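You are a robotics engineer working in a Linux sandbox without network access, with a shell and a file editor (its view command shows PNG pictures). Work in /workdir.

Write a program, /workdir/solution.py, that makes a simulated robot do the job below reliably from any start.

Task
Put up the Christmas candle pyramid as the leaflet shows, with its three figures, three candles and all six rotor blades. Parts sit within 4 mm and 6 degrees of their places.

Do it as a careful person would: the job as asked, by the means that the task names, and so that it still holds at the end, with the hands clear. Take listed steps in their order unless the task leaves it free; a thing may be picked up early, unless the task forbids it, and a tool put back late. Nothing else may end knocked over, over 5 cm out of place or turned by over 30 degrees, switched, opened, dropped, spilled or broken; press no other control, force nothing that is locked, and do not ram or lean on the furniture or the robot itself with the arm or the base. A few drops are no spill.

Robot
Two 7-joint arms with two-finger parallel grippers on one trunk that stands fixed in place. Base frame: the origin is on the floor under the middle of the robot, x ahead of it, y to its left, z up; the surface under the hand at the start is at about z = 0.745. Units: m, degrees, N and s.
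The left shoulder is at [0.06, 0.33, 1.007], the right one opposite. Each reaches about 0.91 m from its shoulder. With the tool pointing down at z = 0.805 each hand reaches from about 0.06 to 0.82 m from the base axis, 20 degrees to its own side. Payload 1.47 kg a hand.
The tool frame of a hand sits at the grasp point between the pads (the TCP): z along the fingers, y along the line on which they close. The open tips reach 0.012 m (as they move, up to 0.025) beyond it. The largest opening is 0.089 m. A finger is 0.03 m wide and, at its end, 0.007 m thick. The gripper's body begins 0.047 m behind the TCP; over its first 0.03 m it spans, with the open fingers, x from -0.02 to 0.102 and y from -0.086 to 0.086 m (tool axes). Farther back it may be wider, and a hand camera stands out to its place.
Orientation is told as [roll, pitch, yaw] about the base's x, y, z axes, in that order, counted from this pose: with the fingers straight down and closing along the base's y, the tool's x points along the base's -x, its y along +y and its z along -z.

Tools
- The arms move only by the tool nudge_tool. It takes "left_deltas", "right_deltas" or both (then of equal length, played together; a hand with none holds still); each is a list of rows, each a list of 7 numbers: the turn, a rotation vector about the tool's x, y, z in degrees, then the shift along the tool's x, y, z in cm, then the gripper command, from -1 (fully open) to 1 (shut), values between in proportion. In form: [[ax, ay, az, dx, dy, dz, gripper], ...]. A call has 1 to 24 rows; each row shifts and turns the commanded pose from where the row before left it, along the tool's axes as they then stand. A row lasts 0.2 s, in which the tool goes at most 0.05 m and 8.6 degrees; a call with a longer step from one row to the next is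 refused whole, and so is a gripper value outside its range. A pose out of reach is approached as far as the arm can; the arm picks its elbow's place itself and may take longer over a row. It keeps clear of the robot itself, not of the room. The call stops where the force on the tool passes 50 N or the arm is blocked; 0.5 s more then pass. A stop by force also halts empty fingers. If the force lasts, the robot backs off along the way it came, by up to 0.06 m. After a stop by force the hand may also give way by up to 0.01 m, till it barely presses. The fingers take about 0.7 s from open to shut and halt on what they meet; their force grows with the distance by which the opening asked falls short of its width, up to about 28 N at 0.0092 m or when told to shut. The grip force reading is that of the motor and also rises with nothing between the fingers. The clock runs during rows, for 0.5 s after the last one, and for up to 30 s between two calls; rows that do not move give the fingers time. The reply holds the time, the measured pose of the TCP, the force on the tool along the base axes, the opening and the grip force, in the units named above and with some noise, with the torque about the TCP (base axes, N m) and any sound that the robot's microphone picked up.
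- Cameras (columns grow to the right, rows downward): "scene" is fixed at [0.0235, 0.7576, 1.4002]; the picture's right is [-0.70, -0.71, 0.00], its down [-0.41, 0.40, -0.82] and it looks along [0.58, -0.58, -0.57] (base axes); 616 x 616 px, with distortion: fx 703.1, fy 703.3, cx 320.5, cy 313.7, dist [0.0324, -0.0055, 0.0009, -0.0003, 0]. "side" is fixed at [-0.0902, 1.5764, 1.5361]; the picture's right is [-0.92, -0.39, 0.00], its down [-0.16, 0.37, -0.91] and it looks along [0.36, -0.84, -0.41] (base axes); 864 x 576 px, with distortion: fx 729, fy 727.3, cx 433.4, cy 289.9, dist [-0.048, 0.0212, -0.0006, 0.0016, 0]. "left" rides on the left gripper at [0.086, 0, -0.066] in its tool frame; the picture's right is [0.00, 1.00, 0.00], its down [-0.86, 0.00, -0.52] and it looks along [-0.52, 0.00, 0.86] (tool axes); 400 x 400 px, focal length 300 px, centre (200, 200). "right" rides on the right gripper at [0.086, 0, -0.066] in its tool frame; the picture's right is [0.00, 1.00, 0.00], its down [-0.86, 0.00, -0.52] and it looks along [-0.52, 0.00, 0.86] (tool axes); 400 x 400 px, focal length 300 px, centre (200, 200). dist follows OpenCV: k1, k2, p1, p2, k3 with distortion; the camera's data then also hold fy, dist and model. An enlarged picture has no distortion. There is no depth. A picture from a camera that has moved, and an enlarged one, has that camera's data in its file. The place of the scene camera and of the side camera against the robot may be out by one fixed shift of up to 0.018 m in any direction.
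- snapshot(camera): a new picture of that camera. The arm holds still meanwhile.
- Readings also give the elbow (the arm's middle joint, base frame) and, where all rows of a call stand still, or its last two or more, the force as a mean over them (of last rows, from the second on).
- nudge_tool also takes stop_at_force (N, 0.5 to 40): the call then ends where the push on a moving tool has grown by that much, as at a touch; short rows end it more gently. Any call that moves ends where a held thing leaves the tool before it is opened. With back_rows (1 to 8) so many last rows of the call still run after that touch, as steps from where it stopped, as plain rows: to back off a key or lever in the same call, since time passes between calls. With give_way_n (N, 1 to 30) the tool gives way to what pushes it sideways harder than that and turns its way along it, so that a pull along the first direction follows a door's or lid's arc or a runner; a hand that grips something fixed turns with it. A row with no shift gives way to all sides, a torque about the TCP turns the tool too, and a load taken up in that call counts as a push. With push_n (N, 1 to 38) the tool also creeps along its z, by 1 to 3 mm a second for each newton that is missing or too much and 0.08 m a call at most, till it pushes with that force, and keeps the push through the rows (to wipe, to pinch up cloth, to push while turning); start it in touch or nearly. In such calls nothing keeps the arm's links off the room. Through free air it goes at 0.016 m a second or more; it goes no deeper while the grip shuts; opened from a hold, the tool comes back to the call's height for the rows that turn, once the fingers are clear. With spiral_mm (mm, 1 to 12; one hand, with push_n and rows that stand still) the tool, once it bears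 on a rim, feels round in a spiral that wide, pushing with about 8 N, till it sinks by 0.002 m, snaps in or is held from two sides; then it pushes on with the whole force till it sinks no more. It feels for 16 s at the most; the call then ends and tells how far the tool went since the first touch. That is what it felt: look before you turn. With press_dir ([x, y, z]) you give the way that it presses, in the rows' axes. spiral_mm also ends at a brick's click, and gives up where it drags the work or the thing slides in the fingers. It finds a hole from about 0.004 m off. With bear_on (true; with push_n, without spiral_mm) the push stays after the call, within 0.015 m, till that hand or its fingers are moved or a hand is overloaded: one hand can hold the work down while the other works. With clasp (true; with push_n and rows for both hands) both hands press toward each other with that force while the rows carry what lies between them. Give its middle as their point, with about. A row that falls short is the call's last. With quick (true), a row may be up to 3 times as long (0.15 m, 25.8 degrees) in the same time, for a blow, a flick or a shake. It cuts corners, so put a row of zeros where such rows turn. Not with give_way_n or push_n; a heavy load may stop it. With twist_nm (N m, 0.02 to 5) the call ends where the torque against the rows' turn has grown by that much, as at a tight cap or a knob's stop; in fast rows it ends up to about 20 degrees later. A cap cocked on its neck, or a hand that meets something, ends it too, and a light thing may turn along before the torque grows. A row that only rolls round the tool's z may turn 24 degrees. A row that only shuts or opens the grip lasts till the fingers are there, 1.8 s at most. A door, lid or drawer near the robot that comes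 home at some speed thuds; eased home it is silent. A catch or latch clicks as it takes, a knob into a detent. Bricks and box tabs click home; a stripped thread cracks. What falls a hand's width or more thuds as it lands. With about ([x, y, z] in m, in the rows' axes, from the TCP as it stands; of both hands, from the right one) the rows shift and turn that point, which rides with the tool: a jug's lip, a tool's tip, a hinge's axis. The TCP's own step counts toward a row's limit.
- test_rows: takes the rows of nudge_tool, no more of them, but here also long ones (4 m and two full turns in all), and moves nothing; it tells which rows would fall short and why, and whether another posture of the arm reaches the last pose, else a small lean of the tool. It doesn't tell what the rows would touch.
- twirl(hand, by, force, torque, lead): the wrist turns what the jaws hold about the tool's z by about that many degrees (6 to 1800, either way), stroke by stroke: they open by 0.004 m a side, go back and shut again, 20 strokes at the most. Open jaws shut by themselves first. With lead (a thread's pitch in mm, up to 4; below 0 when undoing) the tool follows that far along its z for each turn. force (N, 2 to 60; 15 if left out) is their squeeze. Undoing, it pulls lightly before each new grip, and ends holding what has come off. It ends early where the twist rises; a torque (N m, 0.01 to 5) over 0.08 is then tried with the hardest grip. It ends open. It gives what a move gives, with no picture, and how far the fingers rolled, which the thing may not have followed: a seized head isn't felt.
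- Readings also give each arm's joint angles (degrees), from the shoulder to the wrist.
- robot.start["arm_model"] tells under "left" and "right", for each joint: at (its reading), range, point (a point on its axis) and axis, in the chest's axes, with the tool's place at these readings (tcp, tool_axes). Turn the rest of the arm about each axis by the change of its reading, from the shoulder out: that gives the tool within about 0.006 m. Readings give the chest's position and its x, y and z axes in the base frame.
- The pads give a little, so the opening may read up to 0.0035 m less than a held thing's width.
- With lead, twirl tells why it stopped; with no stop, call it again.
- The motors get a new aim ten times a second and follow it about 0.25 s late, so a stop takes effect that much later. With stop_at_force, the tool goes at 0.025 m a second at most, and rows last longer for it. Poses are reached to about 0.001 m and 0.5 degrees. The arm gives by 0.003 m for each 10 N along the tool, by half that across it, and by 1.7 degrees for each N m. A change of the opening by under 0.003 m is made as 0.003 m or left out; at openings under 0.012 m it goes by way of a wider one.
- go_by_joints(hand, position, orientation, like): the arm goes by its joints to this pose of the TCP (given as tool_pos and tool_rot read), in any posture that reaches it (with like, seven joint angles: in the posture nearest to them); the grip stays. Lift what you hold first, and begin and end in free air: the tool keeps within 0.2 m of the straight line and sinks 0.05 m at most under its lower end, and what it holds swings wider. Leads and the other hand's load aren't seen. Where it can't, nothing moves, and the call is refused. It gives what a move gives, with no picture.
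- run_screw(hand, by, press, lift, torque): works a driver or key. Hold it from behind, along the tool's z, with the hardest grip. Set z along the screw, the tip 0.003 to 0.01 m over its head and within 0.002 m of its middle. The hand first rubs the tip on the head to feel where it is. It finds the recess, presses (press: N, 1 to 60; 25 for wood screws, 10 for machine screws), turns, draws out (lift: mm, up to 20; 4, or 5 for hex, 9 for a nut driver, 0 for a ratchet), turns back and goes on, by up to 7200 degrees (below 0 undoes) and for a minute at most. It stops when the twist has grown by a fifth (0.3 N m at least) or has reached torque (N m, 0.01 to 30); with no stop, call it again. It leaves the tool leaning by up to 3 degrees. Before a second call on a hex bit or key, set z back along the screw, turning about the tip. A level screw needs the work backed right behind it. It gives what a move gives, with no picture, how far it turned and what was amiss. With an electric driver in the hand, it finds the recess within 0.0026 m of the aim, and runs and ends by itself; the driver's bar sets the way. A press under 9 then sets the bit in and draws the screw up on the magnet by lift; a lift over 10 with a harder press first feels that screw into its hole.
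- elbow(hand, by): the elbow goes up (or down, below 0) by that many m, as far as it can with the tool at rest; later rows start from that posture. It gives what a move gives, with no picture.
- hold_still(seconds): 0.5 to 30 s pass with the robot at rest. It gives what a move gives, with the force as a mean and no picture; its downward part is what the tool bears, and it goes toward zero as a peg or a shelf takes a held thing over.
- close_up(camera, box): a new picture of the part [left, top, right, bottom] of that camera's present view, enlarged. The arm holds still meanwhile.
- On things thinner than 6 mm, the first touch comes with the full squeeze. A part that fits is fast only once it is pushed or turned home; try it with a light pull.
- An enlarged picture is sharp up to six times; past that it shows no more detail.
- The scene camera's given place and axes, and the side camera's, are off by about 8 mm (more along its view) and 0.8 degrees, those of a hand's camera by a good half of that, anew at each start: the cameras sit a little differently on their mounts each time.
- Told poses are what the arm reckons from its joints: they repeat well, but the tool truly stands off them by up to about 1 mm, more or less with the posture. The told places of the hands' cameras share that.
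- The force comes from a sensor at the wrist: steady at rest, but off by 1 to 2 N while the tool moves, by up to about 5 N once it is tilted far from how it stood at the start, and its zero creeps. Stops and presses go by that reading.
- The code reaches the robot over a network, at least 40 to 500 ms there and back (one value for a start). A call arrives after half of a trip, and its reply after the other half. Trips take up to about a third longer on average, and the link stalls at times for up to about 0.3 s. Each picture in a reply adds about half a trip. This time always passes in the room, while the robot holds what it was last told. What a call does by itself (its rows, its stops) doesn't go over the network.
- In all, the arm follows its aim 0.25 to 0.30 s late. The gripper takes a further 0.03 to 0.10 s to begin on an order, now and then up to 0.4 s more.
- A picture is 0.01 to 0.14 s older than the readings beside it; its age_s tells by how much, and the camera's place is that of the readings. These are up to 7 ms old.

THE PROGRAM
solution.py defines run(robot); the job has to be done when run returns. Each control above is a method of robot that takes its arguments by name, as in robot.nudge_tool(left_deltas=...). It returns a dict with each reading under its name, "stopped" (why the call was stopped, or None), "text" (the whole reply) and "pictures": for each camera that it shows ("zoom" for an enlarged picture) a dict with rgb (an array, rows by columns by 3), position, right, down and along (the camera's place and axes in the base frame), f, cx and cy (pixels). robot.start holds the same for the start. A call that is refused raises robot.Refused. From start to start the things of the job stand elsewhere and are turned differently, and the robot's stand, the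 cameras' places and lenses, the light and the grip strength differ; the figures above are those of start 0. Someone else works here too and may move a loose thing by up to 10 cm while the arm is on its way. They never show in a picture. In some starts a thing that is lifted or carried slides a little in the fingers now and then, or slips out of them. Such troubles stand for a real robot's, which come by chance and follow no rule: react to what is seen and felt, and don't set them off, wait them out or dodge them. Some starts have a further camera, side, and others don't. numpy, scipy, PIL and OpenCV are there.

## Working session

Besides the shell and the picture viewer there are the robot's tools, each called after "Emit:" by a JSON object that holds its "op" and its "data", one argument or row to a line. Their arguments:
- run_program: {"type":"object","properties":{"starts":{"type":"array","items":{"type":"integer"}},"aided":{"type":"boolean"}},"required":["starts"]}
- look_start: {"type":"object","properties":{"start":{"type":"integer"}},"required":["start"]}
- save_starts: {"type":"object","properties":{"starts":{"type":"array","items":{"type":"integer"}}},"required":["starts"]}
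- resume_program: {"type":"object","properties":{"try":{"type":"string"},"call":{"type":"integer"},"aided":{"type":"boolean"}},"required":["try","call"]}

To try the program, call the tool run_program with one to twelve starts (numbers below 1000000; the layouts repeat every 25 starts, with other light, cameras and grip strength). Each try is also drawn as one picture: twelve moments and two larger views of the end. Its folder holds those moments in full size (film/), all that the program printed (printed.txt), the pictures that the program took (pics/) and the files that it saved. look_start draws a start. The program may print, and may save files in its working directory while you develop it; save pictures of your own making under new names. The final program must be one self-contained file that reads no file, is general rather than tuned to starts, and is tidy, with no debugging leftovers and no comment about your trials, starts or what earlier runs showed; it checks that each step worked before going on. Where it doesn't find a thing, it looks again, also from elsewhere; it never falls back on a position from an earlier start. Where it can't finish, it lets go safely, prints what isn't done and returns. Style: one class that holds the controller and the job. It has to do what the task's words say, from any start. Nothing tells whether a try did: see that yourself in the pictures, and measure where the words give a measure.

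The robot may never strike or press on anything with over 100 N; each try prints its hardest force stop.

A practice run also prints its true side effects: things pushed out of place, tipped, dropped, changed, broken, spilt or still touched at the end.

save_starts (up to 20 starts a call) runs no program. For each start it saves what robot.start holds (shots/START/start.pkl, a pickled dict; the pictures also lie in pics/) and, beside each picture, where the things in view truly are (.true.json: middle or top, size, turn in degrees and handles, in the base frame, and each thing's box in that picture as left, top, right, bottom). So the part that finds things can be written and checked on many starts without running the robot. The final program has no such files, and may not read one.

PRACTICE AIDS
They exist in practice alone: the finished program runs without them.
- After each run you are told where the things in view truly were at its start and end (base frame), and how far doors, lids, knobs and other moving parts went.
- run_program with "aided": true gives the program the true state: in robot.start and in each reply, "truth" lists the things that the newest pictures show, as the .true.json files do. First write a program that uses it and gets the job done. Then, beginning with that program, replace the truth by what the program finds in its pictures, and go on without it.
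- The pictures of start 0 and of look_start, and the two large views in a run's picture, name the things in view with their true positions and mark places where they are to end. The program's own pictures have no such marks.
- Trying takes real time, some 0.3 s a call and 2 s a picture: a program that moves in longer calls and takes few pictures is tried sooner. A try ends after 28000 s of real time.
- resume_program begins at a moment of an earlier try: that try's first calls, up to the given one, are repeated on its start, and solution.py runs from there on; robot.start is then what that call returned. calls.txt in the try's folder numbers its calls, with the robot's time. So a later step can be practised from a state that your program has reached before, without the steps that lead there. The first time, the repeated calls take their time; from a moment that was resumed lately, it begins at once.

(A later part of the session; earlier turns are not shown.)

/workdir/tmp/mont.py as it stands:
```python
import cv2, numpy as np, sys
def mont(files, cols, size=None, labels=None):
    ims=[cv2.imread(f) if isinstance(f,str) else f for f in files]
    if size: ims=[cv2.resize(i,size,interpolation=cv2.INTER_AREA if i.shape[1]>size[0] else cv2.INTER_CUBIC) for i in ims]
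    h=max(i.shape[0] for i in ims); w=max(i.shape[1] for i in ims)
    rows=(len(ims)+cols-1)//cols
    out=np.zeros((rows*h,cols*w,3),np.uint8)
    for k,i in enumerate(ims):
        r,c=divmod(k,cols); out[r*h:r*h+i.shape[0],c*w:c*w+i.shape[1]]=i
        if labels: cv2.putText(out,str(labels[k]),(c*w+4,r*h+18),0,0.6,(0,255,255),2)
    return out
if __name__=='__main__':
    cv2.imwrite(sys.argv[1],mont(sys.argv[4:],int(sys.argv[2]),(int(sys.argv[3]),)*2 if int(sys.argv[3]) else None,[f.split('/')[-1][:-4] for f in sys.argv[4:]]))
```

View /workdir/tmp/a.png

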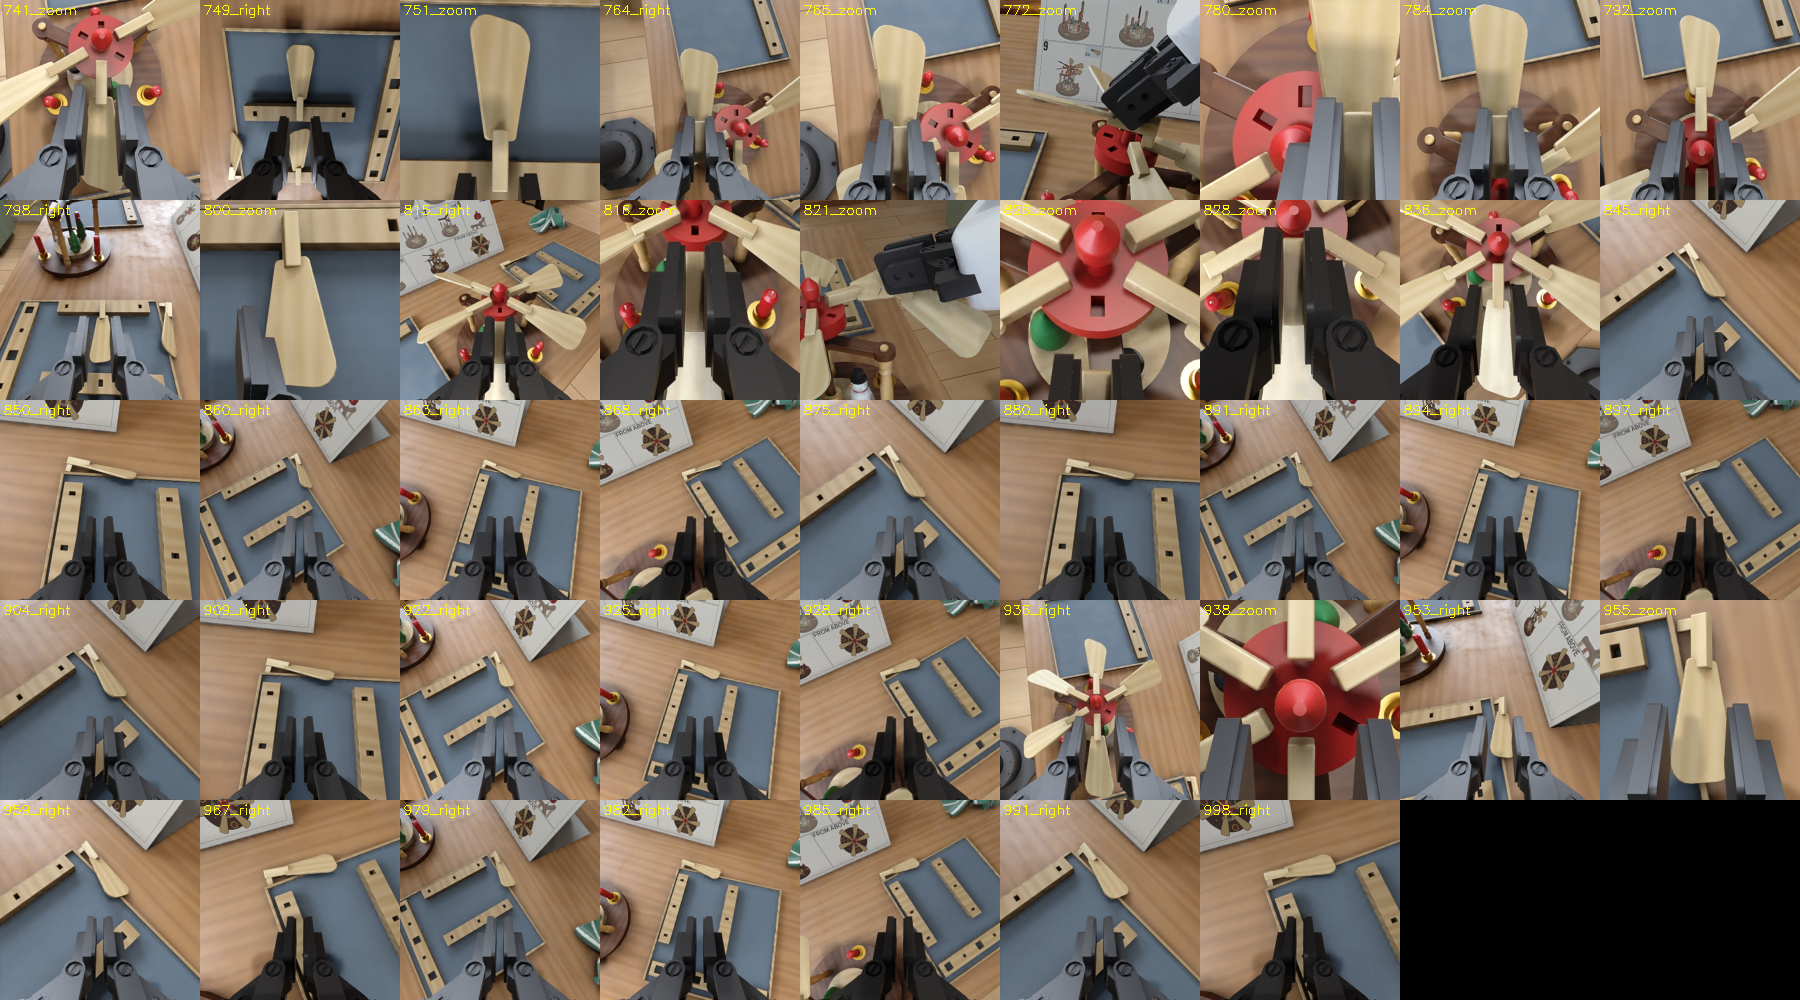

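```bash
cd /workdir && cat src/d_grip.py && sed -n 1,95p src/c_arm.py
```

```text
# ---------------------------------------------------------------- grips and seats

ORDER = (("turntable",), FIGURES, ("candle",), ("pillar",), ("shaft",), ("yoke",), ("hub",), ("blade",))


def seating(holder, places, depth, free=None):
    """What takes a part, its places there, and the heights above them at which it enters and is free (mm)."""
    return Record(holder=holder, places=places, depth=depth * MM, free=(free or depth) * MM)


SEATS = {"turntable": seating("plinth", around(0, 18, 1), 9),
         **dict.fromkeys(FIGURES, seating("turntable", around(32, 3, 3), 8)),
         "candle": seating("plinth", around(77, 18, 3), 13), "pillar": seating("plinth", around(66, 6, 3, 60), 10),
         "shaft": seating("turntable", around(0, 14, 1), 20), "yoke": seating("plinth", around(0, 123, 1, 60), 10, 33),
         "hub": seating("shaft", around(0, 112.2, 1), 11), "blade": seating("hub", around(18, 14, 6), 11)}
# How far each holder may be from where it was last seen (mm along, and degrees about, x, y and z).
PLAY = {"plinth": (2, 2, 1.5, 0.3, 0.3, 1), "turntable": (2, 2, 1.5, 0.5, 0.5, 5), "shaft": (2, 2, 1.5, 1, 1, 1),
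        "hub": (2, 2, 1.5, 3, 3, 5)}
LYING = {**dict.fromkeys(FIGURES, turn("y", 94)), **dict.fromkeys(RODS, turn("y", 90)),
         "blade": turn("y", 10) @ turn("x", -32)}
# A blade that is let go like this, standing on its tip, falls over onto its right side.
ON_TIP = [turn("y", slope) for slope in (55, 70)]
ON_BACK = turn("y", 6) @ turn("x", 148)
DROOP = turn("y", 4)
KEYED = ("yoke", "blade")
TIP = tip_depth(0.014)
PADS = shift(0, 0, TIP - 0.01)
BACK_OFF = shift(0, 0, -0.045)
LIFT = 0.03
SLACK = 4 * MM


def rod_grips(low, high, width, exact=True):
    """Grips across a round part, with the pads on its band from low to high (mm); inexact ones only move it aside."""
    band, grips = np.linspace(low, high, 30)[:, None] * MM * UP, []
    pitches = range(-135, 136, 15) if exact else (*range(-135, -44, 15), *range(45, 136, 15))
    asides = (-12.5, -6.5, 0, 6.5, 12.5) if exact else (-9, 0, 9)
    for pitch, depth, aside in product(pitches, (3.5, 5.5, 9, 14), asides):
        pose = shift(*band.mean(0)) @ leaning(0, pitch) @ shift(aside * MM, 0, depth * MM - TIP)
        local = apply(inverse(pose), band) / MM
        inset = np.minimum(14.6 - np.abs(local[:, 0]), TIP / MM - 1 - local[:, 2])
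        if inset.max() > (2.4 if high - low < 5 else 1.9):
            cost = 2 / min(inset.max(), 7) + 3 / (4 + (high - low) * np.mean(inset > 0)) + 0.01 * abs(aside)
            grips.append(Record(pose=pose, width=width * MM, cost=cost + min(((pitch - 25) / 65) ** 2, 2), exact=exact))
    return grips


def bar_grips(first, last, height, width, places, floors, roll=0):
    """Grips with the pads' lower corners on the sides of a bar that runs along x (mm).

    A rolled grip holds the bar by its edges, which is good enough only for moving it aside.
    """
    face = MM * np.array(list(product(np.arange(first, last), [0], np.arange(0.5, height))))
    rolled = shift(0, 0, height / 2 * MM) @ turn("x", roll) @ shift(0, 0, -height / 2 * MM)
    across, grips = np.abs(rolled[1, 1:3]) @ [width, height] * MM, []
    for azimuth, pitch, x, z in product((0, 180), (-25, -15, 5, 15, 25, 35, 45, 55), places, floors):
        pose = shift(x * MM, 0, z * MM) @ leaning(azimuth, pitch) @ shift(np.sign(pitch) * 16 * MM, 0, -TIP)
        local = apply(inverse(pose), face)
        area = np.sum((np.abs(local[:, 0]) < 14.6 * MM) & (local[:, 2] < TIP - MM))
        if area > 30:
            grips.append(Record(pose=rolled @ pose, width=across, exact=not roll,
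                                cost=60 / area + ((pitch - 30) / 60) ** 2 + bool(roll)))
    return grips


def usable(kind, grips):
    """The grips in which only the pads touch the part."""
    part = [Record(shape=SHAPES[kind], pose=np.eye(4))]
    balls = carried(np.array([grip.pose for grip in grips]), whole_hand(grips[0].width + 3 * MM))
    return [grip for grip, gap in zip(grips, clearance(balls, part, table=False)) if gap > 1.1 * MM]


GRIPS = {kind: [grip for grips in sorts for grip in usable(kind, grips)] for kind, sorts in {
    "turntable": [rod_grips(17, 33, 22)],
    "fir": [rod_grips(15.5, 17.5, 26.9), rod_grips(28, 30, 24)],
    "snowman": [rod_grips(17, 25, 24), rod_grips(37, 47.5, 20)],
    "candle": [rod_grips(28, 50, 14), rod_grips(3, 22, 14, False)],
    "pillar": [rod_grips(97, 117, 14), rod_grips(10, 30, 14, False), rod_grips(55, 75, 14, False)],
    "shaft": [rod_grips(89, 111, 10), rod_grips(4, 26, 10, False), rod_grips(45, 67, 10, False)],
    "hub": [rod_grips(29.5, 37.5, 15.8)],
    "yoke": [bar_grips(15, 55, 8, 15.6, (22, 28, 34, 40, 46), (1.5,))],
    "blade": [bar_grips(-4, 23, 10.3, 8.8, range(-4, 23, 3), (-2, 1.5, 4)),
              *[bar_grips(-4, 23, 10.3, 8.8, (-4, 2, 8, 14, 20), (-1, 2), roll)
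                for roll in (-30, 30, 45, 60, 180, 210, 225, 240)]]}.items()}


def seat_risk(kind, grip):
    """A cost for how poorly a grip serves to set a part in."""
    if not grip.exact:
        return np.inf
    # Steep fingers crowd the hub's knob and hide a blade's peg; very flat ones crowd the hub's top.
    inward = np.degrees(np.arcsin(-grip.pose[0, 2]))
    return np.interp(inward, (-15, -5, 15, 35, 45, 55), (0, 1.6, 1.6, 0, 0, 0.8)) if kind == "blade" else 0


def spins(kind):
    """Turns about a part's own axis after which it looks, or serves, the same."""
    return np.array(around(0, 0, {"blade": 1, "yoke": 3}.get(kind, 24)))


def levelled(kind, pose):
    """The pose; that of a round part is spun about its axis until its y is level."""
    return pose @ turn("z", heading(pose[2, :2])) if kind not in KEYED and abs(pose[2, 2]) < 0.95 else pose


def tilt(pose):
    return angle_between(pose[:3, 2], UP)


def twist(a, b):
    """The turn from one pose to another, as a rotation vector in the first one's axes."""
    return Rotation.from_matrix(a[:3, :3].T @ b[..., :3, :3]).as_rotvec()


def pushed(points, contact, push):
    """How a thing made of these points slides and turns on the table under a push at the contact."""
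    middle = points.mean(0)
    lever, spread = np.cross(contact - middle, unit(push))[2], np.sum(np.var(points[:, :2], 0))
    angle = np.degrees(norm(push) * lever / (spread + lever ** 2))
    return shift(*push * spread / (spread + lever ** 2)) @ spun(middle, angle)


def squeeze(gaps):
    """A cost for passing things this closely; infinite where it would mean touching them."""
    return np.where(gaps > MM, 1.5 * np.exp(-np.maximum(gaps - MM, 0) / (3 * MM)), np.inf)


# ---------------------------------------------------------------- arms and hands

TOOL_DOWN = np.diag([-1.0, 1.0, -1.0, 1.0])
WIDEST = 88.8 * MM
NARROW = 6 * MM
CAMERA = shift(0.086, 0, -0.066) @ turn("y", -31.1) @ turn("z", 90)
FINGER = body([prism(rounded(box(-14.66, 14.66, -38.3, -1), [2.83] * 4), 0.09, 2.5, "black"),
               prism(rounded(box(-16.08, 16.08, -39.73, 0), [0, 0, 3.68, 3.68]), 2, 7, "black"),
               prism(rounded(box(-8, 8, -50, -6.52), [0, 0, 7.9, 7.9]), 6, 14, "black")])
FINGER_POINTS = thinned(np.vstack([FINGER.edges[:, 0], thinned(FINGER.skin, 6 * MM)]), 3 * MM)
# Balls (x, y, z, radius in mm, tool axes) round the gripper's body, its rear box and its camera.
HAND_BALLS = MM * np.array(
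    [(x, y, -54, 9) for x in (-14, 23) for y in range(-40, 41, 16)]
    + [(4, y, -72, 27) for y in (-25, 0, 25)] + [(2, y, -100, 35) for y in (-17, 17)]
    + [(0, y, -130, 38) for y in (-10, 10)] + [(0, 0, -165, 45), (0, 0, -205, 48), (0, 0, -250, 50)]
    + [(-43, y, z, 17) for y in (-7, 7) for z in (-91, -108)]
    + [(92, 0, -81, 22), (70, 0, -100, 10), (52, 0, -112, 12)])


def tip_depth(gap):
    """How far the fingertips reach beyond the TCP at this opening."""
    return np.sqrt(0.055 ** 2 - (gap / 2 - 0.009) ** 2) - 0.0299


def finger_poses(gap):
    return [turn("z", side) @ shift(0, -gap / 2, tip_depth(gap)) @ turn("x", 90) for side in (0, 180)]


def hand_balls(gap):
    """Balls round the hand without its fingers."""
    root = np.array([0, gap / 2 + 0.011, tip_depth(gap) - 0.045, 0.011])
    knuckle = np.array([0, 0.049 + 0.43 * gap * (1.15 - 2.2 * gap), -0.044 - 3.0 * gap ** 2, 0.009])
    links = np.linspace(root, knuckle, 4)
    return np.vstack([HAND_BALLS, links, links * [1, -1, 1, 1]])


def hand_bodies(tool, gap):
    """The fingers and the rest of a hand, as (shape, pose) bodies that hide things."""
    balls = hand_balls(gap)
    rest = Record(distance=lambda p: np.min(norm(p[:, None] - balls[:, :3]) - balls[:, 3], 1),
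                  middle=-0.15 * UP, radius=0.16)
    return [(FINGER, tool @ pose) for pose in finger_poses(gap)] + [(rest, tool)]


def whole_hand(gap):
    """Dots on the fingers, and balls with a margin round the rest of the hand."""
    return np.vstack([dots(apply(pose, FINGER_POINTS)) for pose in finger_poses(gap)]
                     + [hand_balls(gap) + [0, 0, 0, 2 * MM]])


def hand_sketch(gap):
    """A few dots on the fingertips and a few balls on the body: the parts that mostly are in the way."""
    corners = MM * np.array([(x, y, z) for x, y in ((-15, -1.1), (0, 0), (15, -1.1)) for z in (0.1, 7)])
    balls = hand_balls(gap) + [0, 0, 0, 2 * MM]
    return np.vstack([dots(apply(pose, corners)) for pose in finger_poses(gap)]
                     + [balls[balls[:, 3] > 16 * MM], balls[-8::4], balls[-5::4]])


def leaning(azimuth, pitch):
    """The tool pointing down and, by pitch, toward azimuth, which is also the camera's side."""
    return turn("z", azimuth) @ turn("y", -pitch) @ turn("x", 180)


def arm_chain(start, hand):
    model = start["arm_model"][hand]
    chest, tool = shift(*start["chest position"]), shift(*model["tcp"])
    chest[:3, :3], tool[:3, :3] = np.transpose(start["chest axes"]), np.transpose(model["tool_axes"])
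    limits = np.radians(model["range"]) + np.radians([6, -6])
    limits[1, 0], limits[3] = np.radians(-60), np.radians([38, 165])
    return Record(rest=np.radians(model["at"]), low=limits[:, 0], high=limits[:, 1], tool=chest @ tool,
                  points=apply(chest, np.array(model["point"])), axes=unit(np.array(model["axis"])) @ chest[:3, :3].T)


def forward(arm, joints):
    """Tool poses, and the joints' places and axes, for rows of joint angles."""
    frame = np.tile(np.eye(4), (len(joints), 1, 1))
    places, axes = [], []
    for point, axis, angles in zip(arm.points, arm.axes, (joints - arm.rest).T[..., None, None]):
        places.append(frame[:, :3, :3] @ point + frame[:, :3, 3])
        axes.append(frame[:, :3, :3] @ axis)
        cross = np.cross(np.eye(3), axis)
        rotation = np.eye(3) + np.sin(angles) * cross + (1 - np.cos(angles)) * cross @ cross
        frame[:, :3, :3] = frame[:, :3, :3] @ rotation
        frame[:, :3, 3] = places[-1] - frame[:, :3, :3] @ point
    return frame @ arm.tool, np.stack(places, 1), np.stack(axes, 1)


def first_guess(arm, poses):
    """Elbow-up joint angles that point the arm at the poses and turn the hand their way."""
    joints = np.tile(np.radians([0, 15, 0, 105, 0, 50, 0]), (len(poses), 1))
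    wrists = poses[:, :3, 3] - 0.25 * poses[:, :3, 2]
    joints[:, 0] = np.radians(heading(wrists - arm.points[0])) * arm.axes[0, 2]
    tools, _, axes = forward(arm, joints)
```

```bash
cd /workdir && python3 - <<'E'
import glob,cv2,numpy as np,json
ids=[1024,1056,1090,1096,1127,1158,1173,1204,1234,1266,1272,1303,1335,1365,1396,1428,1460,1490,1521,1527,1557,1588,1620,1651,1681,1687,1719,1750,1760,1790,1796,1828]
ims=[cv2.putText(cv2.resize(cv2.imread(f'runs/042_start117/pics/{i}_right.png')[20:240,90:310],(200,200)),str(i),(3,14),0,0.5,(0,255,255),1) for i in ids]
cv2.imwrite('tmp/a.png',np.vstack([np.hstack(ims[i:i+8]) for i in range(0,32,8)]))
print(open('runs/042_start117/pics/1836_right.json').read())
E
cat tmp/mc2.py; cat tmp/fake.py | head -120
```

```text
{"position": [0.7173, -0.3094, 0.9315], "right": [0.676, -0.7369, -0.0037], "down": [-0.6905, -0.6316, -0.3527], "along": [0.2576, 0.241, -0.9358], "f": 300.2, "cx": 200.0, "cy": 200.0, "age_s": 0.015}
import sys; name=sys.argv[1]; sys.argv=['','1','1','blade']
exec(open('tmp/mc.py').read().split('if __name__')[0])
for ck,lay,kind,pos,P in pickle.load(open(f'tmp/bad{name}.pkl','rb')):
    r,b=restore(ck,lay); t=min(b.all_of(kind),key=lambda t:norm(t.pose[:3,3]-pos)); t.failures=t.moves=0; t.pose=P; t0=time.time(); ok,out=chain(b,t)
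    print(ok,ck[5:],kind,p6(P).round(),out,f'{time.time()-t0:.0f}s',flush=True)
exec(open('/workdir/tmp/o.py').read())
def desc(T): return f'az{heading(T[:3, 2]):.0f} ln{angle_between(T[:3, 2], -UP):.0f}{"" if T[2, 0] > -.05 else "L"}'
class Fake:
    class Refused(Exception): pass
    def __init__(s,layout):
        s.start=pickle.load(open(f'/workdir/shots/{layout%25}/start.pkl','rb')); s.arms={h:arm_chain(s.start,h) for h in HANDS}
        s.q={h:np.radians(s.start[h+'_joint angles']) for h in HANDS}; s.gap=dict.fromkeys(HANDS,WIDEST); s.n=0; s.talk=False; s.width=None; s.hops=[]
    def pose(s,h): return forward(s.arms[h],s.q[h][None])[0][0]
    def reply(s,stopped=None):
        s.n+=1; d={'stopped':stopped}
        for h in HANDS:
            T=s.pose(h); d|={h+'_tool_pos':T[:3,3],h+'_tool_rot':Rotation.from_matrix((T@TOOL_DOWN)[:3,:3]).as_euler('xyz',degrees=True),h+'_joint angles':np.degrees(s.q[h]),h+'_finger_gap':s.gap[h],h+'_ft_force':[0,0,0]}
        return d
    def nudge_tool(s,**k):
        h=[h for h in HANDS if h+'_deltas' in k][0]; T=s.pose(h); rows=np.array(k[h+'_deltas'])
        for r in rows: T=T@screw(np.r_[r[3:6]/100,np.radians(r[:3])])
        s.gap[h]=(1-rows[-1,6])/2*WIDEST if rows[-1,6]<1 else s.width
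        if np.abs(rows[:,:6]).max()>0:
            arm=s.arms[h]; wide=Record(**{**arm.__dict__,'low':arm.low-0.09,'high':arm.high+0.09}); q,c=solve(wide,T,s.q[h])
            if np.isinf(c[0]): print('   SHORT',h,p6(T).round(),np.degrees(s.q[h]).round()); return s.reply('short')
            s.q[h]=q[0]
        return s.reply()
    def go_by_joints(s,hand,position,orientation,like):
        s.hops.append((hand,s.q[hand],np.radians(like),s.q[HANDS[hand=='left']]))
        if s.talk: print('  hop',s.n+1,hand,np.degrees(s.q[hand]).round(),'->',np.round(like),(np.array(position)*1e3).round())
        s.q[hand]=np.radians(like); return s.reply()
def restore(path,layout):
    d=pickle.load(open(path,'rb')); r=Fake(layout); b=PyramidBuilder(r); r.n=d.pop('calls'); b.__dict__.update(d)
    b.things=[Record(shape=SHAPES[t['kind']],**t) for t in d['things']]
    for t in b.things: t.slack=getattr(t,'slack',SLACK); t.spins=getattr(t,'spins',0); t.presses=getattr(t,'presses',0); t.parent=None if t.parent is None else b.things[t.parent]
    b.held={h:None if i is None else b.things[i] for h,i in d['held'].items()}
    for h in HANDS:
        r.q[h]=solve(b.arms[h],b.aim[h])[0][0]; r.gap[h]=b.held[h].width if b.held[h] else b.opening[h]
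    r.n-=1; b.state=r.reply(); return r,b
```

View /workdir/tmp/a.png

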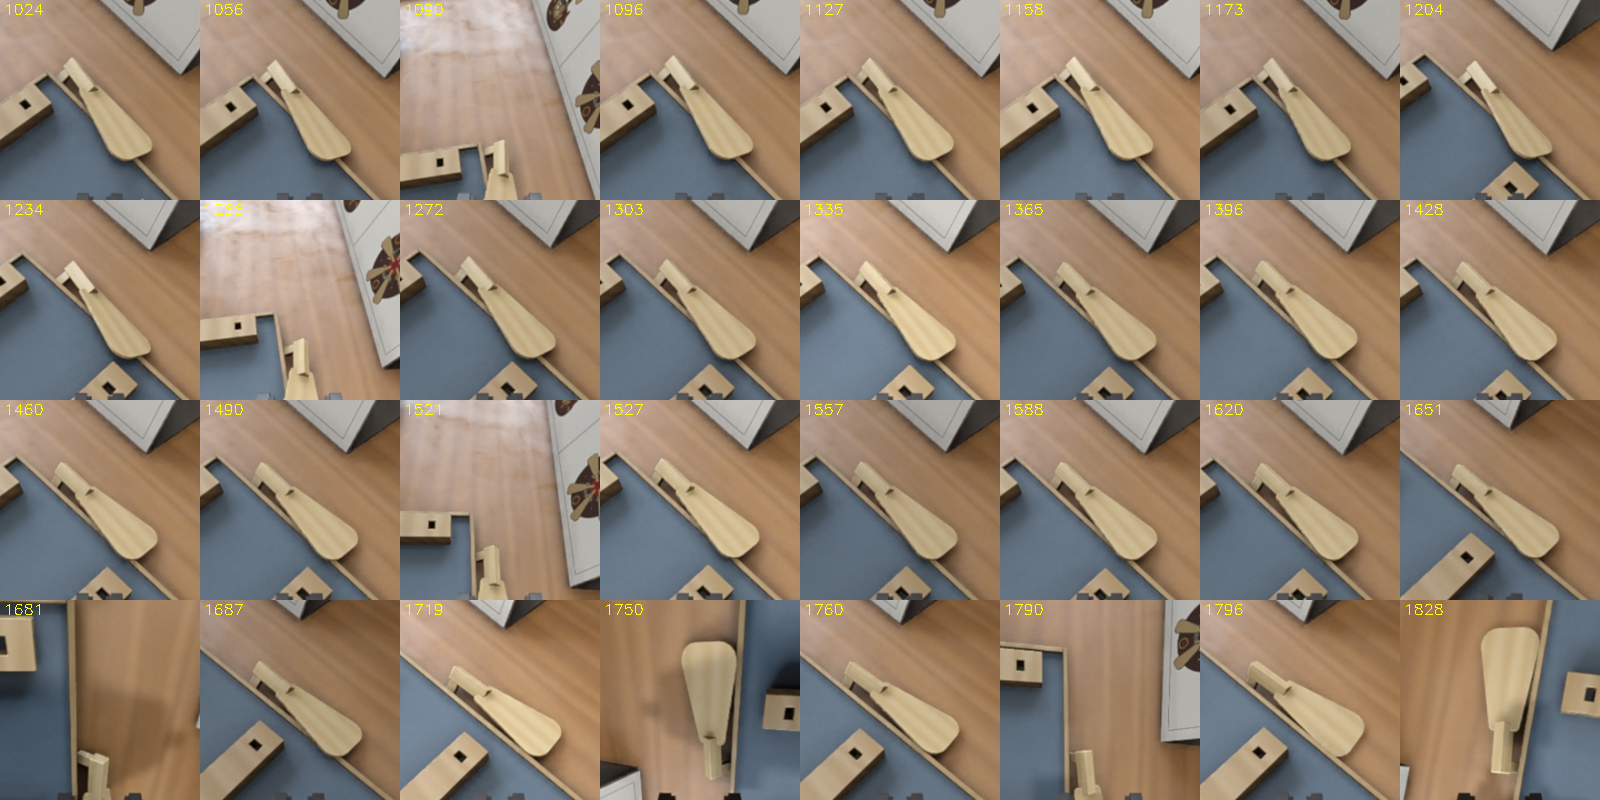

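```bash
cd /workdir; ls -d runs/*start17 runs/*start42 runs/*start67 runs/*start92 2>/dev/null; for d in runs/*start17 runs/*start42 runs/*start67; do ls $d | tr '\n' ' '; echo; done 2>/dev/null | cut -c1-600; cat tmp/o.py; cat tmp/mc.py; sed -n '1040,1075p' runs/042_start117/calls.txt | tr '\n' ';'
```

```text
runs/031_start67
runs/032_start92


calls.txt ck1000.pkl ck1008.pkl ck101.pkl ck1020.pkl ck1025.pkl ck1037.pkl ck1042.pkl ck1063.pkl ck123.pkl ck137.pkl ck164.pkl ck181.pkl ck198.pkl ck216.pkl ck243.pkl ck260.pkl ck30.pkl ck302.pkl ck340.pkl ck353.pkl ck369.pkl ck384.pkl ck410.pkl ck426.pkl ck450.pkl ck464.pkl ck482.pkl ck496.pkl ck518.pkl ck532.pkl ck549.pkl ck564.pkl ck580.pkl ck596.pkl ck620.pkl ck630.pkl ck642.pkl ck659.pkl ck674.pkl ck696.pkl ck711.pkl ck726.pkl ck741.pkl ck761.pkl ck779.pkl ck789.pkl ck801.pkl ck821.pkl ck840.pkl ck851.pkl ck87.pkl ck876.pkl ck886.pkl ck908.pkl ck918.pkl ck942.pkl ck952.pkl ck972.pkl ck984
import sys,pickle,json,glob,time,os
sys.path.insert(0,'/workdir/tmp')
from mont import mont
for f in sorted(glob.glob('/workdir/src/*.py')): exec(compile(open(f).read(),f,'exec'))
def toview(d):
    if 'make_view' in globals(): return make_view(d['rgb'],d['pose'],d['f'],d['centre'],d['tool'],d['gap'])
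    return Record(rgb=d['rgb'],tone=cv2.GaussianBlur(np.log(d['rgb'].astype(np.float32)+25),(0,0),0.7),pose=d['pose'],f=d['f'],centre=d['centre'],tool=d['tool'],gap=d['gap'],hand=[(FINGER,d['tool']@p) for p in finger_poses(d['gap'])])
def draw(view,items,scale=1,others=(),im=None,col=(255,255,0)):
    if im is None: im=cv2.resize(view.rgb[...,::-1],None,fx=scale,fy=scale,interpolation=cv2.INTER_CUBIC)
    for sh,pose in items:
        p,w=visible_edges(view,sh,pose,others,1500)
        for u in (project(view,p)+.5)*scale-.5: cv2.circle(im,tuple(np.round(u*8).astype(int).tolist()),4,col,-1,cv2.LINE_AA,3)
    return im
def survey(s):
    D=pickle.load(open(f'runs/014_start{s}/log.pkl','rb')); return D,[toview(d) for d in D['log'] if d['f']<310]
STARTS=[25, 26, 27, 30, 31, 33, 36, 38, 40, 43, 46, 48]
def p6(T): return np.r_[T[:3,3]*1e3,Rotation.from_matrix(T[:3,:3]).as_euler('xyz',degrees=True)].round(2)
np.set_printoptions(suppress=True,linewidth=200)
exec(open('tmp/fake.py').read())
import re
rng=np.random.default_rng(int(sys.argv[1])); N=int(sys.argv[2]); kinds=sys.argv[3].split(',')
S=[]
for run in ('026_start28','026_start32','026_start41','026_start86','023_start52','023_start70','022_start73'):
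    for l in open(f'runs/{run}/trace.txt'):
        if '] TAKE' in l:
            ck=f'runs/{run}/ck{l.split()[0][1:]}.pkl'; w=l.split('TAKE')[1].split()
            if os.path.exists(ck) and w[0] in kinds: S.append((ck,int(run[-2:]),w[0],np.array(list(map(float,w[1:4])))*MM))
def chain(b,t):
    out=[]
    for i in range(7):
        if t.kind=='blade' and tilt(t.pose)<100:
            hub=b.all_of('hub')[0]; a=b.best_spin(hub,t)
            if a: b.relocate(hub,spun(hub.pose[:3,3],a)@hub.pose); out.append(f'spin{a}')
        p=b.plan(t)
        if not p:
            p=b.plan_shove(t)
            if not p: return False,out
            t.pose=shift(*(p.push-.005*unit(p.push)))@t.pose; out.append(f'shove{(p.push[:2]*1e3).round()}{desc(p.tool)}'); continue
        out.append(f'{p.cost:.1f}{"t" if t.slack<SLACK else ""}')
        if p.stop is None: return True,out
        t.pose=p.stop; t.moves+=1
        if t.kind=='blade' and abs(t.pose[2,0])>.6:
            t.pose=shift(*t.pose[:3,3])@turn('z',heading(t.pose[:3,0]))@LYING['blade']; t.pose=shift(0,0,b.floor(t.pose[None,:3,3])[0]-TABLE-lowest(t.shape,t.pose))@t.pose; out.append('tip')
    return False,out
if __name__=='__main__':
  bad=[]
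  for n in range(N):
    ck,lay,kind,pos=S[rng.integers(len(S))]; r,b=restore(ck,lay); b.phantoms=[]
    if any(b.held.values()): continue
    t=min(b.all_of(kind),key=lambda t:norm(t.pose[:3,3]-pos)); t.failures=t.moves=0; pl=b.all_of('plinth')[0].pose[:3,3]
    for k in range(200):
        att=LYING.get(kind,np.eye(4)) if kind!='blade' or rng.random()<.6 else ON_BACK
        if kind=='hub' and rng.random()<.4: att=turn('y',117)
        c=pos+(pl-pos)*rng.random()+rng.normal(0,.06,3); P=turn('z',rng.uniform(0,360))@att; P[:3,3]=c-P[:3,:3]@t.shape.middle
        P[2,3]+=b.floor(c[None])[0]-TABLE-lowest(t.shape,P)+.3*MM
        if c[0]>.43 and c[0]<.83 and clearance(dots(apply(P,t.shape.skin)),b.obstacles(t),table=False)>-.3*MM: break
    t.pose=P; t0=time.time(); ok,out=chain(b,t)
    print(ok,ck[5:],kind,p6(P).round(),f'r{norm((c-pl)[:2])*1e3:.0f}',out,f'{time.time()-t0:.0f}s',flush=True)
    if not ok: bad.append((ck,lay,kind,pos,P))
  pickle.dump(bad,open(f'tmp/bad{sys.argv[1]}.pkl','wb'))
1040 1705.5 s go_by_joints;1041 1707.5 s go_by_joints;1042 1708.3 s go_by_joints;1043 1708.4 s snapshot;1044 1711.2 s nudge_tool;1045 1713.3 s nudge_tool;1046 1716.9 s nudge_tool;1047 1720.5 s nudge_tool;1048 1721.4 s nudge_tool;1049 1724.1 s nudge_tool;1050 1725.0 s nudge_tool;1051 1727.0 s go_by_joints;1052 1728.8 s go_by_joints;1053 1730.7 s go_by_joints;1054 1730.8 s snapshot;1055 1732.7 s go_by_joints;1056 1734.5 s go_by_joints;1057 1734.6 s snapshot;1058 1736.5 s go_by_joints;1059 1738.4 s go_by_joints;1060 1738.5 s snapshot;1061 1751.2 s nudge_tool;1062 1753.3 s go_by_joints;1063 1755.2 s go_by_joints;1064 1757.1 s go_by_joints;1065 1759.0 s go_by_joints;1066 1759.1 s snapshot;1067 1760.3 s go_by_joints;1068 1762.2 s go_by_joints;1069 1764.2 s go_by_joints;1070 1766.2 s go_by_joints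;1071 1768.1 s go_by_joints;1072 1769.0 s go_by_joints;1073 1769.1 s snapshot;1074 1773.3 s nudge_tool;1075 1776.0 s nudge_tool;
```

```bash
cd /workdir && cat tmp/dev.py | head -120; sed -n 95,170p src/c_arm.py
```

```text
# ======================================================== development only
import pickle, time, traceback, base64, zlib
TRACE = open('trace.txt', 'w'); PICS = []; FITS = []; T0 = time.time(); CALLS = [0]; B = [None]; TRUTH = {}
def p6(T): return ' '.join(f'{v:.1f}' for v in np.r_[T[:3, 3] * 1e3, Rotation.from_matrix(T[:3, :3]).as_euler('xyz', degrees=True)])
def log(*a): print(f'[{CALLS[0]} {time.time() - T0:.0f}s c{time.process_time():.0f}]', *a, file=TRACE, flush=True)
class Proxy:
    def __init__(s, r): s.r = r; s.start = r.start; s.Refused = r.Refused
    def __getattr__(s, n):
        def call(**k):
            CALLS[0] += 1
            try: out = getattr(s.r, n)(**k)
            except s.Refused as e: CALLS[0] -= 1; log('   REFUSED', n, str(e)[:300], {a: np.round(v, 3).tolist() for a, v in k.items() if a in ('position', 'orientation', 'like')}); raise
            if out.get('stopped'): log('   stop', n, str(out['stopped'])[:70], [out[h + '_ft_force'] for h in HANDS if h + '_deltas' in k or k.get('hand') == h])
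            if 'truth' in out and out['pictures']: TRUTH[CALLS[0]] = out['truth']
            heard = [l for l in out['text'].split('\n') if any(w in l for w in ('heard', 'sound', 'thud', 'click', 'crack'))]
            if heard: log('   SOUND', heard)
            return out
        return call
NAMES = {id(s): k for k, s in SHAPES.items()}; NAMES[id(FINGER)] = 'finger'
_fit = fit; QUIET = [0]
def fit(sights, pose, spread, frame=None, others=(), search=True):
    out, sup = _fit(sights, pose, spread, frame, others, search)
    if sights and not QUIET[0] and hasattr(sights[0][0], 'n') and (NAMES[id(sights[0][1])] != 'finger' or len(sights) == 2):
        d = out @ inverse(pose); m = apply(pose @ sights[0][2], sights[0][1].middle)
        log(f'  fit#{len(FITS)}', NAMES[id(sights[0][1])], 'p', sorted({v.n for v, _, _ in sights}), f'sup {sup:.2f} by', ((apply(d, m) - m) * 1e3).round(1), Rotation.from_matrix(d[:3, :3]).as_rotvec(degrees=True).round(1), '->', p6(out))
        FITS.append(dict(sights=[(v.n, NAMES[id(s)], o) for v, s, o in sights], start=pose, pose=out, spread=spread, frame=frame, others=[(NAMES[id(s)], p) for s, p in others if id(s) in NAMES], poses={v.n: v.pose for v, _, _ in sights}))
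    return out, sup
def brief(ts): return [(t.kind[:7], round(float(t.merit), 2), *(t.pose[:3, 3] * 1e3).round().astype(int).tolist(), round(tilt(t.pose))) for t in ts]
def quiet(f, tell):
    def g(*a):
        QUIET[0] += 1
        try: out = f(*a)
        finally: QUIET[0] -= 1
        if not QUIET[0]: tell(out, *a)
        return out
    return g
detect = quiet(detect, lambda o, kind, views, *a: log('  detect', kind, [v.n for v in views][::max(1, len(views) - 1)], [b[1:] for b in brief(o[:a[2] + 1])]))
in_racks = quiet(in_racks, lambda o, *a: log('  racks', brief(o)))
appraise = quiet(appraise, lambda o, *a: log('  appraise', brief([o])))
def wrap(name, before=None, after=None):
    if not hasattr(PyramidBuilder, name): return
    old = getattr(PyramidBuilder, name)
    def new(s, *a, **k):
        if before: before(s, *a, **k)
        try: out = old(s, *a, **k)
        except Setback as e:
            if not hasattr(e, 'told'): e.told = 1; log('SETBACK in', name, ':', e)
            raise
        if after: after(s, out, *a, **k)
        return out
    setattr(PyramidBuilder, name, new)
def keep(s, v, hand, *a):
    v.n = len(PICS); PICS.append(dict(jpg=cv2.imencode('.png', v.rgb)[1], pose=v.pose, f=v.f, centre=v.centre, tool=v.tool, gap=v.gap, hand=hand, call=CALLS[0], load=(s.held[hand].kind, s.held[hand].in_hand.copy()) if s.held[hand] else None))
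wrap('picture', after=keep)
wrap('calibrate', after=lambda s, o, h: log('calibrate', h, round(o[1], 2), p6(o[0])))
def desc(T): return f'az{heading(T[:3, 2]):.0f} lean{angle_between(T[:3, 2], -UP):.0f}{"" if T[2, 0] > -.05 else " camlow"}'
wrap('take', before=lambda s, p: log('TAKE', p.thing.kind, p6(p.thing.pose), p.hand, f'cost {p.cost:.1f} w{p.width * 1e3:.0f} s{p.thing.slack * 1e3:.0f}', desc(p.thing.pose @ p.grip), '' if p.stop is None else 'STOP ' + p6(p.stop)), after=lambda s, o, p: log('  lifted gap', s.gap(p.hand), 'F', s.force(p.hand)))
def off(s, h, g): return p6(inverse(g) @ s.load_pose(h))
wrap('insert', before=lambda s, h, g: log('  insert', desc(s.tool(h)), 'seat', p6(g), 'from', off(s, h, g), 'F', s.force(h)), after=lambda s, o, h, g: log('  inserted', o, off(s, h, g), 'F', s.force(h)))
wrap('spin', before=lambda s, p, a: log('SPIN', a, p.hand, f'cost {p.cost:.1f}', desc(p.thing.pose @ p.grip)), after=lambda s, o, p, a: log('  spun', p6(p.thing.pose)))
wrap('lift', after=lambda s, o, h, idle: log('  dF', (s.force(h) - idle).round(1)))
wrap('let_go', before=lambda s, h, t, w: log('  letgo gap', s.gap(h), 'F', s.force(h)))
wrap('check_grip', after=lambda s, o, v: o or log('  SLID?'))
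wrap('measure_grip', before=lambda s, vs: setattr(s.held[vs[0].side], 'was', s.held[vs[0].side].gripped), after=lambda s, o, vs: log('  MEASURED', len(vs), p6(inverse(s.held[vs[0].side].was) @ s.held[vs[0].side].gripped)))
_slide = PyramidBuilder.slide; PECKS = []
def slide(s, h, way, step=10 * MM, touch=None):
    o = _slide(s, h, way, step, touch)
    if touch in (3.5, 7) and s.held[h] and GOAL: PECKS.append((inverse(GOAL[0]) @ s.load_pose(h))[:3, 3].dot(1e3 * np.eye(3)).round(1).tolist())
    return o
PyramidBuilder.slide = slide; GOAL = []
wrap('insert', before=lambda s, h, g: (GOAL.insert(0, g), PECKS.clear()), after=lambda s, o, h, g: log('  pecks', PECKS))
def off_plan(s, h, a, b):
    d = norm((forward(s.arms[h], np.linspace(a, b, 5)[1:])[0] - forward(s.arms[h], np.linspace(s.joints(h), b, 5)[1:])[0])[:, :3, 3]).max()
    if d > 6 * MM: log('OFF PLAN', h, round(d * 1e3), np.degrees(s.joints(h)).round(), np.degrees(a).round())
wrap('swing', before=off_plan)
wrap('wriggle', before=lambda s, h: log('WRIGGLE', s.force(h)))
wrap('put_down', before=lambda s, h: log('PUTDOWN', s.held[h].kind))
wrap('verify', after=lambda s, o, h, t, *a: log('  VERIFIED', t.kind, t.parent is not None))
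wrap('enter', after=lambda s, o, t, v: any(t is x for x in s.things) and log('  ENTER', brief([t]), 'seated' if t.parent else ''))
wrap('check_rotor', before=lambda s: log('CHECK ROTOR'), after=lambda s, o: log('  rotor', p6(s.all_of('hub')[0].pose), [p6(inverse(s.all_of('hub')[0].pose @ t.seat) @ t.pose) for t in s.all_of('blade') if t.parent]))
wrap('check_assembly', before=lambda s: log('CHECK ASSEMBLY'))
wrap('plan_shove', after=lambda s, p, t: log('SHOVE', t.kind, p6(t.pose), p and (p.hand, round(p.cost, 1), p6(p.tool), desc(p.tool), (p.push * 1e3).round())))
wrap('press_home', before=lambda s, p: log('PRESS', p.thing.kind))
wrap('search', before=lambda s: log('SEARCH', s.missing(), len(s.clues)))
wrap('lose', before=lambda s, t: log('LOSE', t.kind))
wrap('look_again', before=lambda s, t: log('LOOK AGAIN', t.kind))
for n in ('place', 'move', 'swing', 'nudge', 'outlook', 'fetch', 'check_load'): wrap(n)
def state_of(b):
    ix = {id(t): i for i, t in enumerate(b.things)}
    d = {k: v for k, v in b.__dict__.items() if k not in ('robot', 'state', 'things', 'held', 'busy_with', 'phantoms') and not callable(v)}
    d['things'] = [{**{k: v for k, v in t.__dict__.items() if k != 'shape'}, 'parent': ix.get(id(t.parent))} for t in b.things]
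    d['held'] = {h: ix.get(id(t)) for h, t in b.held.items()}; d['calls'] = CALLS[0]
    return d
def checkpoint(b, tag=''):
    pickle.dump(state_of(b), open(f'ck{CALLS[0]}.pkl', 'wb')); dump(b) if len(PICS) > getattr(dump, 'n', 0) + 25 else None
def dump(b):
    dump.n = len(PICS); pickle.dump(dict(pics=PICS, fits=FITS, state=state_of(b), truth=TRUTH), open('log.pkl', 'wb'))
def restore(robot, d):
    b = PyramidBuilder.__new__(PyramidBuilder)
    CALLS[0] = d.pop('calls'); b.__dict__.update(d); b.robot = robot; b.state = robot.start; b.busy_with = None; b.finished = False; b.phantoms = []; b.final_checks = 0; b.shaken = d.get('shaken', False)
    b.things = [Record(shape=SHAPES[t['kind']], **t) for t in d['things']]
    for t in b.things: t.slack = getattr(t, 'slack', SLACK); t.spins = getattr(t, 'spins', 0); t.presses = getattr(t, 'presses', 0); t.parent = None if t.parent is None else b.things[t.parent]
    b.held = {h: None if i is None else b.things[i] for h, i in d['held'].items()}
    return b
STEPS = [0]; SETBACKS = []
class Enough(Exception): pass
def before_step(s):
    checkpoint(s); STEPS[0] += 1
    if len(SETBACKS) >= MOST_SETBACKS or time.time() - T0 > MOST_TIME or DONE(s): raise Enough()
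wrap('advance', before=before_step)
wrap('recover', before=lambda s: SETBACKS.append(1))
MOST_SETBACKS = 16; MOST_TIME = 6500; DONE = lambda s: False
def run(robot):
    robot = Proxy(robot)
    b = B[0] = restore(robot, pickle.loads(zlib.decompress(base64.b64decode(RESUME)))) if RESUME else PyramidBuilder(robot)
    if RESUME: b.get_ready = lambda: None
    try: main(b)
    except Enough: log('ENOUGH'); print('dev stop')
    tools, _, axes = forward(arm, joints)
    change = np.swapaxes(tools[:, :3, :3], 1, 2) @ poses[:, :3, :3]
    twist = np.arctan2(change[:, 1, 0] - change[:, 0, 1], change[:, 0, 0] + change[:, 1, 1])
    joints[:, 6] = twist * np.sum(axes[:, 6] * tools[:, :3, 2], 1)
    return joints


def solve(arm, poses, seeds=None):
    """Joint angles for the poses, and how awkward each posture is (infinite where none is found)."""
    poses = np.reshape(poses, (-1, 4, 4))
    joints = first_guess(arm, poses) if seeds is None else np.array(np.broadcast_to(seeds, (len(poses), 7)))
    strain, freedom = np.full(len(poses), np.inf), np.array([1, 1, 0.35, 1, 1, 1, 1])
    live = np.flatnonzero(norm(poses[:, :3, 3] - 0.247 * poses[:, :3, 2] - arm.points[0]) < 0.72)
    for damping in np.geomspace(3e-3, 1e-5, 24):
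        if not len(live):
            break
        tools, places, axes = forward(arm, joints[live])
        twist = Rotation.from_matrix(poses[live, :3, :3] @ np.swapaxes(tools[:, :3, :3], 1, 2)).as_rotvec()
        error = np.hstack([poses[live, :3, 3] - tools[:, :3, 3], 0.25 * twist])
        slopes = np.dstack([np.cross(axes, tools[:, None, :3, 3] - places), 0.25 * axes]) * freedom[:, None]
        square = np.swapaxes(slopes, 1, 2) @ slopes
        there = norm(error) < 0.3 * MM
        room = np.minimum(joints[live] - arm.low, arm.high - joints[live])[there]
        strain[live[there]] = (np.sum(np.exp(-room / 0.15), 1) + 0.25 * np.sum(joints[live[there]][:, [2, 4]] ** 2, 1)
                               + 0.01 / np.sqrt(np.linalg.eigvalsh(square[there])[:, 0] + 1e-6))
        step = (slopes @ np.linalg.solve(square + damping * np.eye(6), error[..., None]))[~there, :, 0] * freedom
        live = live[~there]
        step *= 0.5 / np.maximum(np.abs(step).max(1, keepdims=True), 0.5)
        joints[live] = np.clip(joints[live] + step, arm.low, arm.high)
    return joints, strain


def link_balls(arm, joints):
    """Balls round the forearm and upper arm, for rows of joint angles."""
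    _, places, axes = forward(arm, joints)
    shoulder, elbow, wrist = places[:, 0], places[:, 3], places[:, 4]
    back = axes[:, 4] * np.sign(np.sum(axes[:, 4] * (elbow - wrist), 1))[:, None]
    middles = [wrist + back * gone for gone in np.linspace(0, 0.3, 6)]
    middles += [elbow + (shoulder - elbow) * share for share in (0, 0.25, 0.5)]
    return np.pad(np.stack(middles, 1), ((0, 0), (0, 0), (0, 1)), constant_values=0.065)


def carried(poses, balls):
    """Balls given in a frame, at each of that frame's poses."""
    middles = apply(poses, balls[..., :3])
    return np.concatenate([middles, np.broadcast_to(balls[..., 3:], middles.shape[:-1] + (1,))], -1)


def dots(points, radius=0.0):
    return np.pad(points, ((0, 0), (0, 1)), constant_values=radius)


def clearance(balls, things, horizon=0.03, table=True):
    """For each row of balls, the least gap to the table and to the things, up to horizon."""
    gaps = np.minimum(balls[..., 2] - balls[..., 3] - (TABLE if table else -np.inf), horizon)
    low = (balls[..., :3] - balls[..., 3:]).reshape(-1, 3).min(0, initial=np.inf)
    high = (balls[..., :3] + balls[..., 3:]).reshape(-1, 3).max(0, initial=-np.inf)
    for thing in things:
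        middle, extent = apply(thing.pose, thing.shape.middle), np.abs(thing.pose[:3, :3]) @ thing.shape.half + horizon
        if np.any((middle + extent < low) | (middle - extent > high)):
            continue
        near = norm(balls[..., :3] - middle) - balls[..., 3] - thing.shape.radius < gaps
        local = apply(inverse(thing.pose), balls[near][:, :3])
        rough = norm(np.maximum(np.abs(local - thing.shape.middle) - thing.shape.half, 0)) - balls[near][:, 3]
        close = rough < gaps[near]
        rough[close] = thing.shape.distance(local[close]) - balls[near][close, 3]
        gaps[near] = np.minimum(gaps[near], rough)
    return gaps.min(-1)


def mount_error(sights):
    """The displacement of the fingers as a hand camera sees them, and how well it is confirmed."""
    error, _ = max((fit(sights, shift(0, 0, depth * MM), (3, 3, 5, 0.5, 0.5, 0.5), CAMERA)
                    for depth in (0, -6, 6, -12, 12)), key=lambda result: result[1])
    error, _ = fit(sights, error, (2, 2, 3, 0.7, 0.7, 0.7), CAMERA)
    return fit(sights, error, (2, 2, 3, 1, 1, 1), CAMERA, search=False)
```

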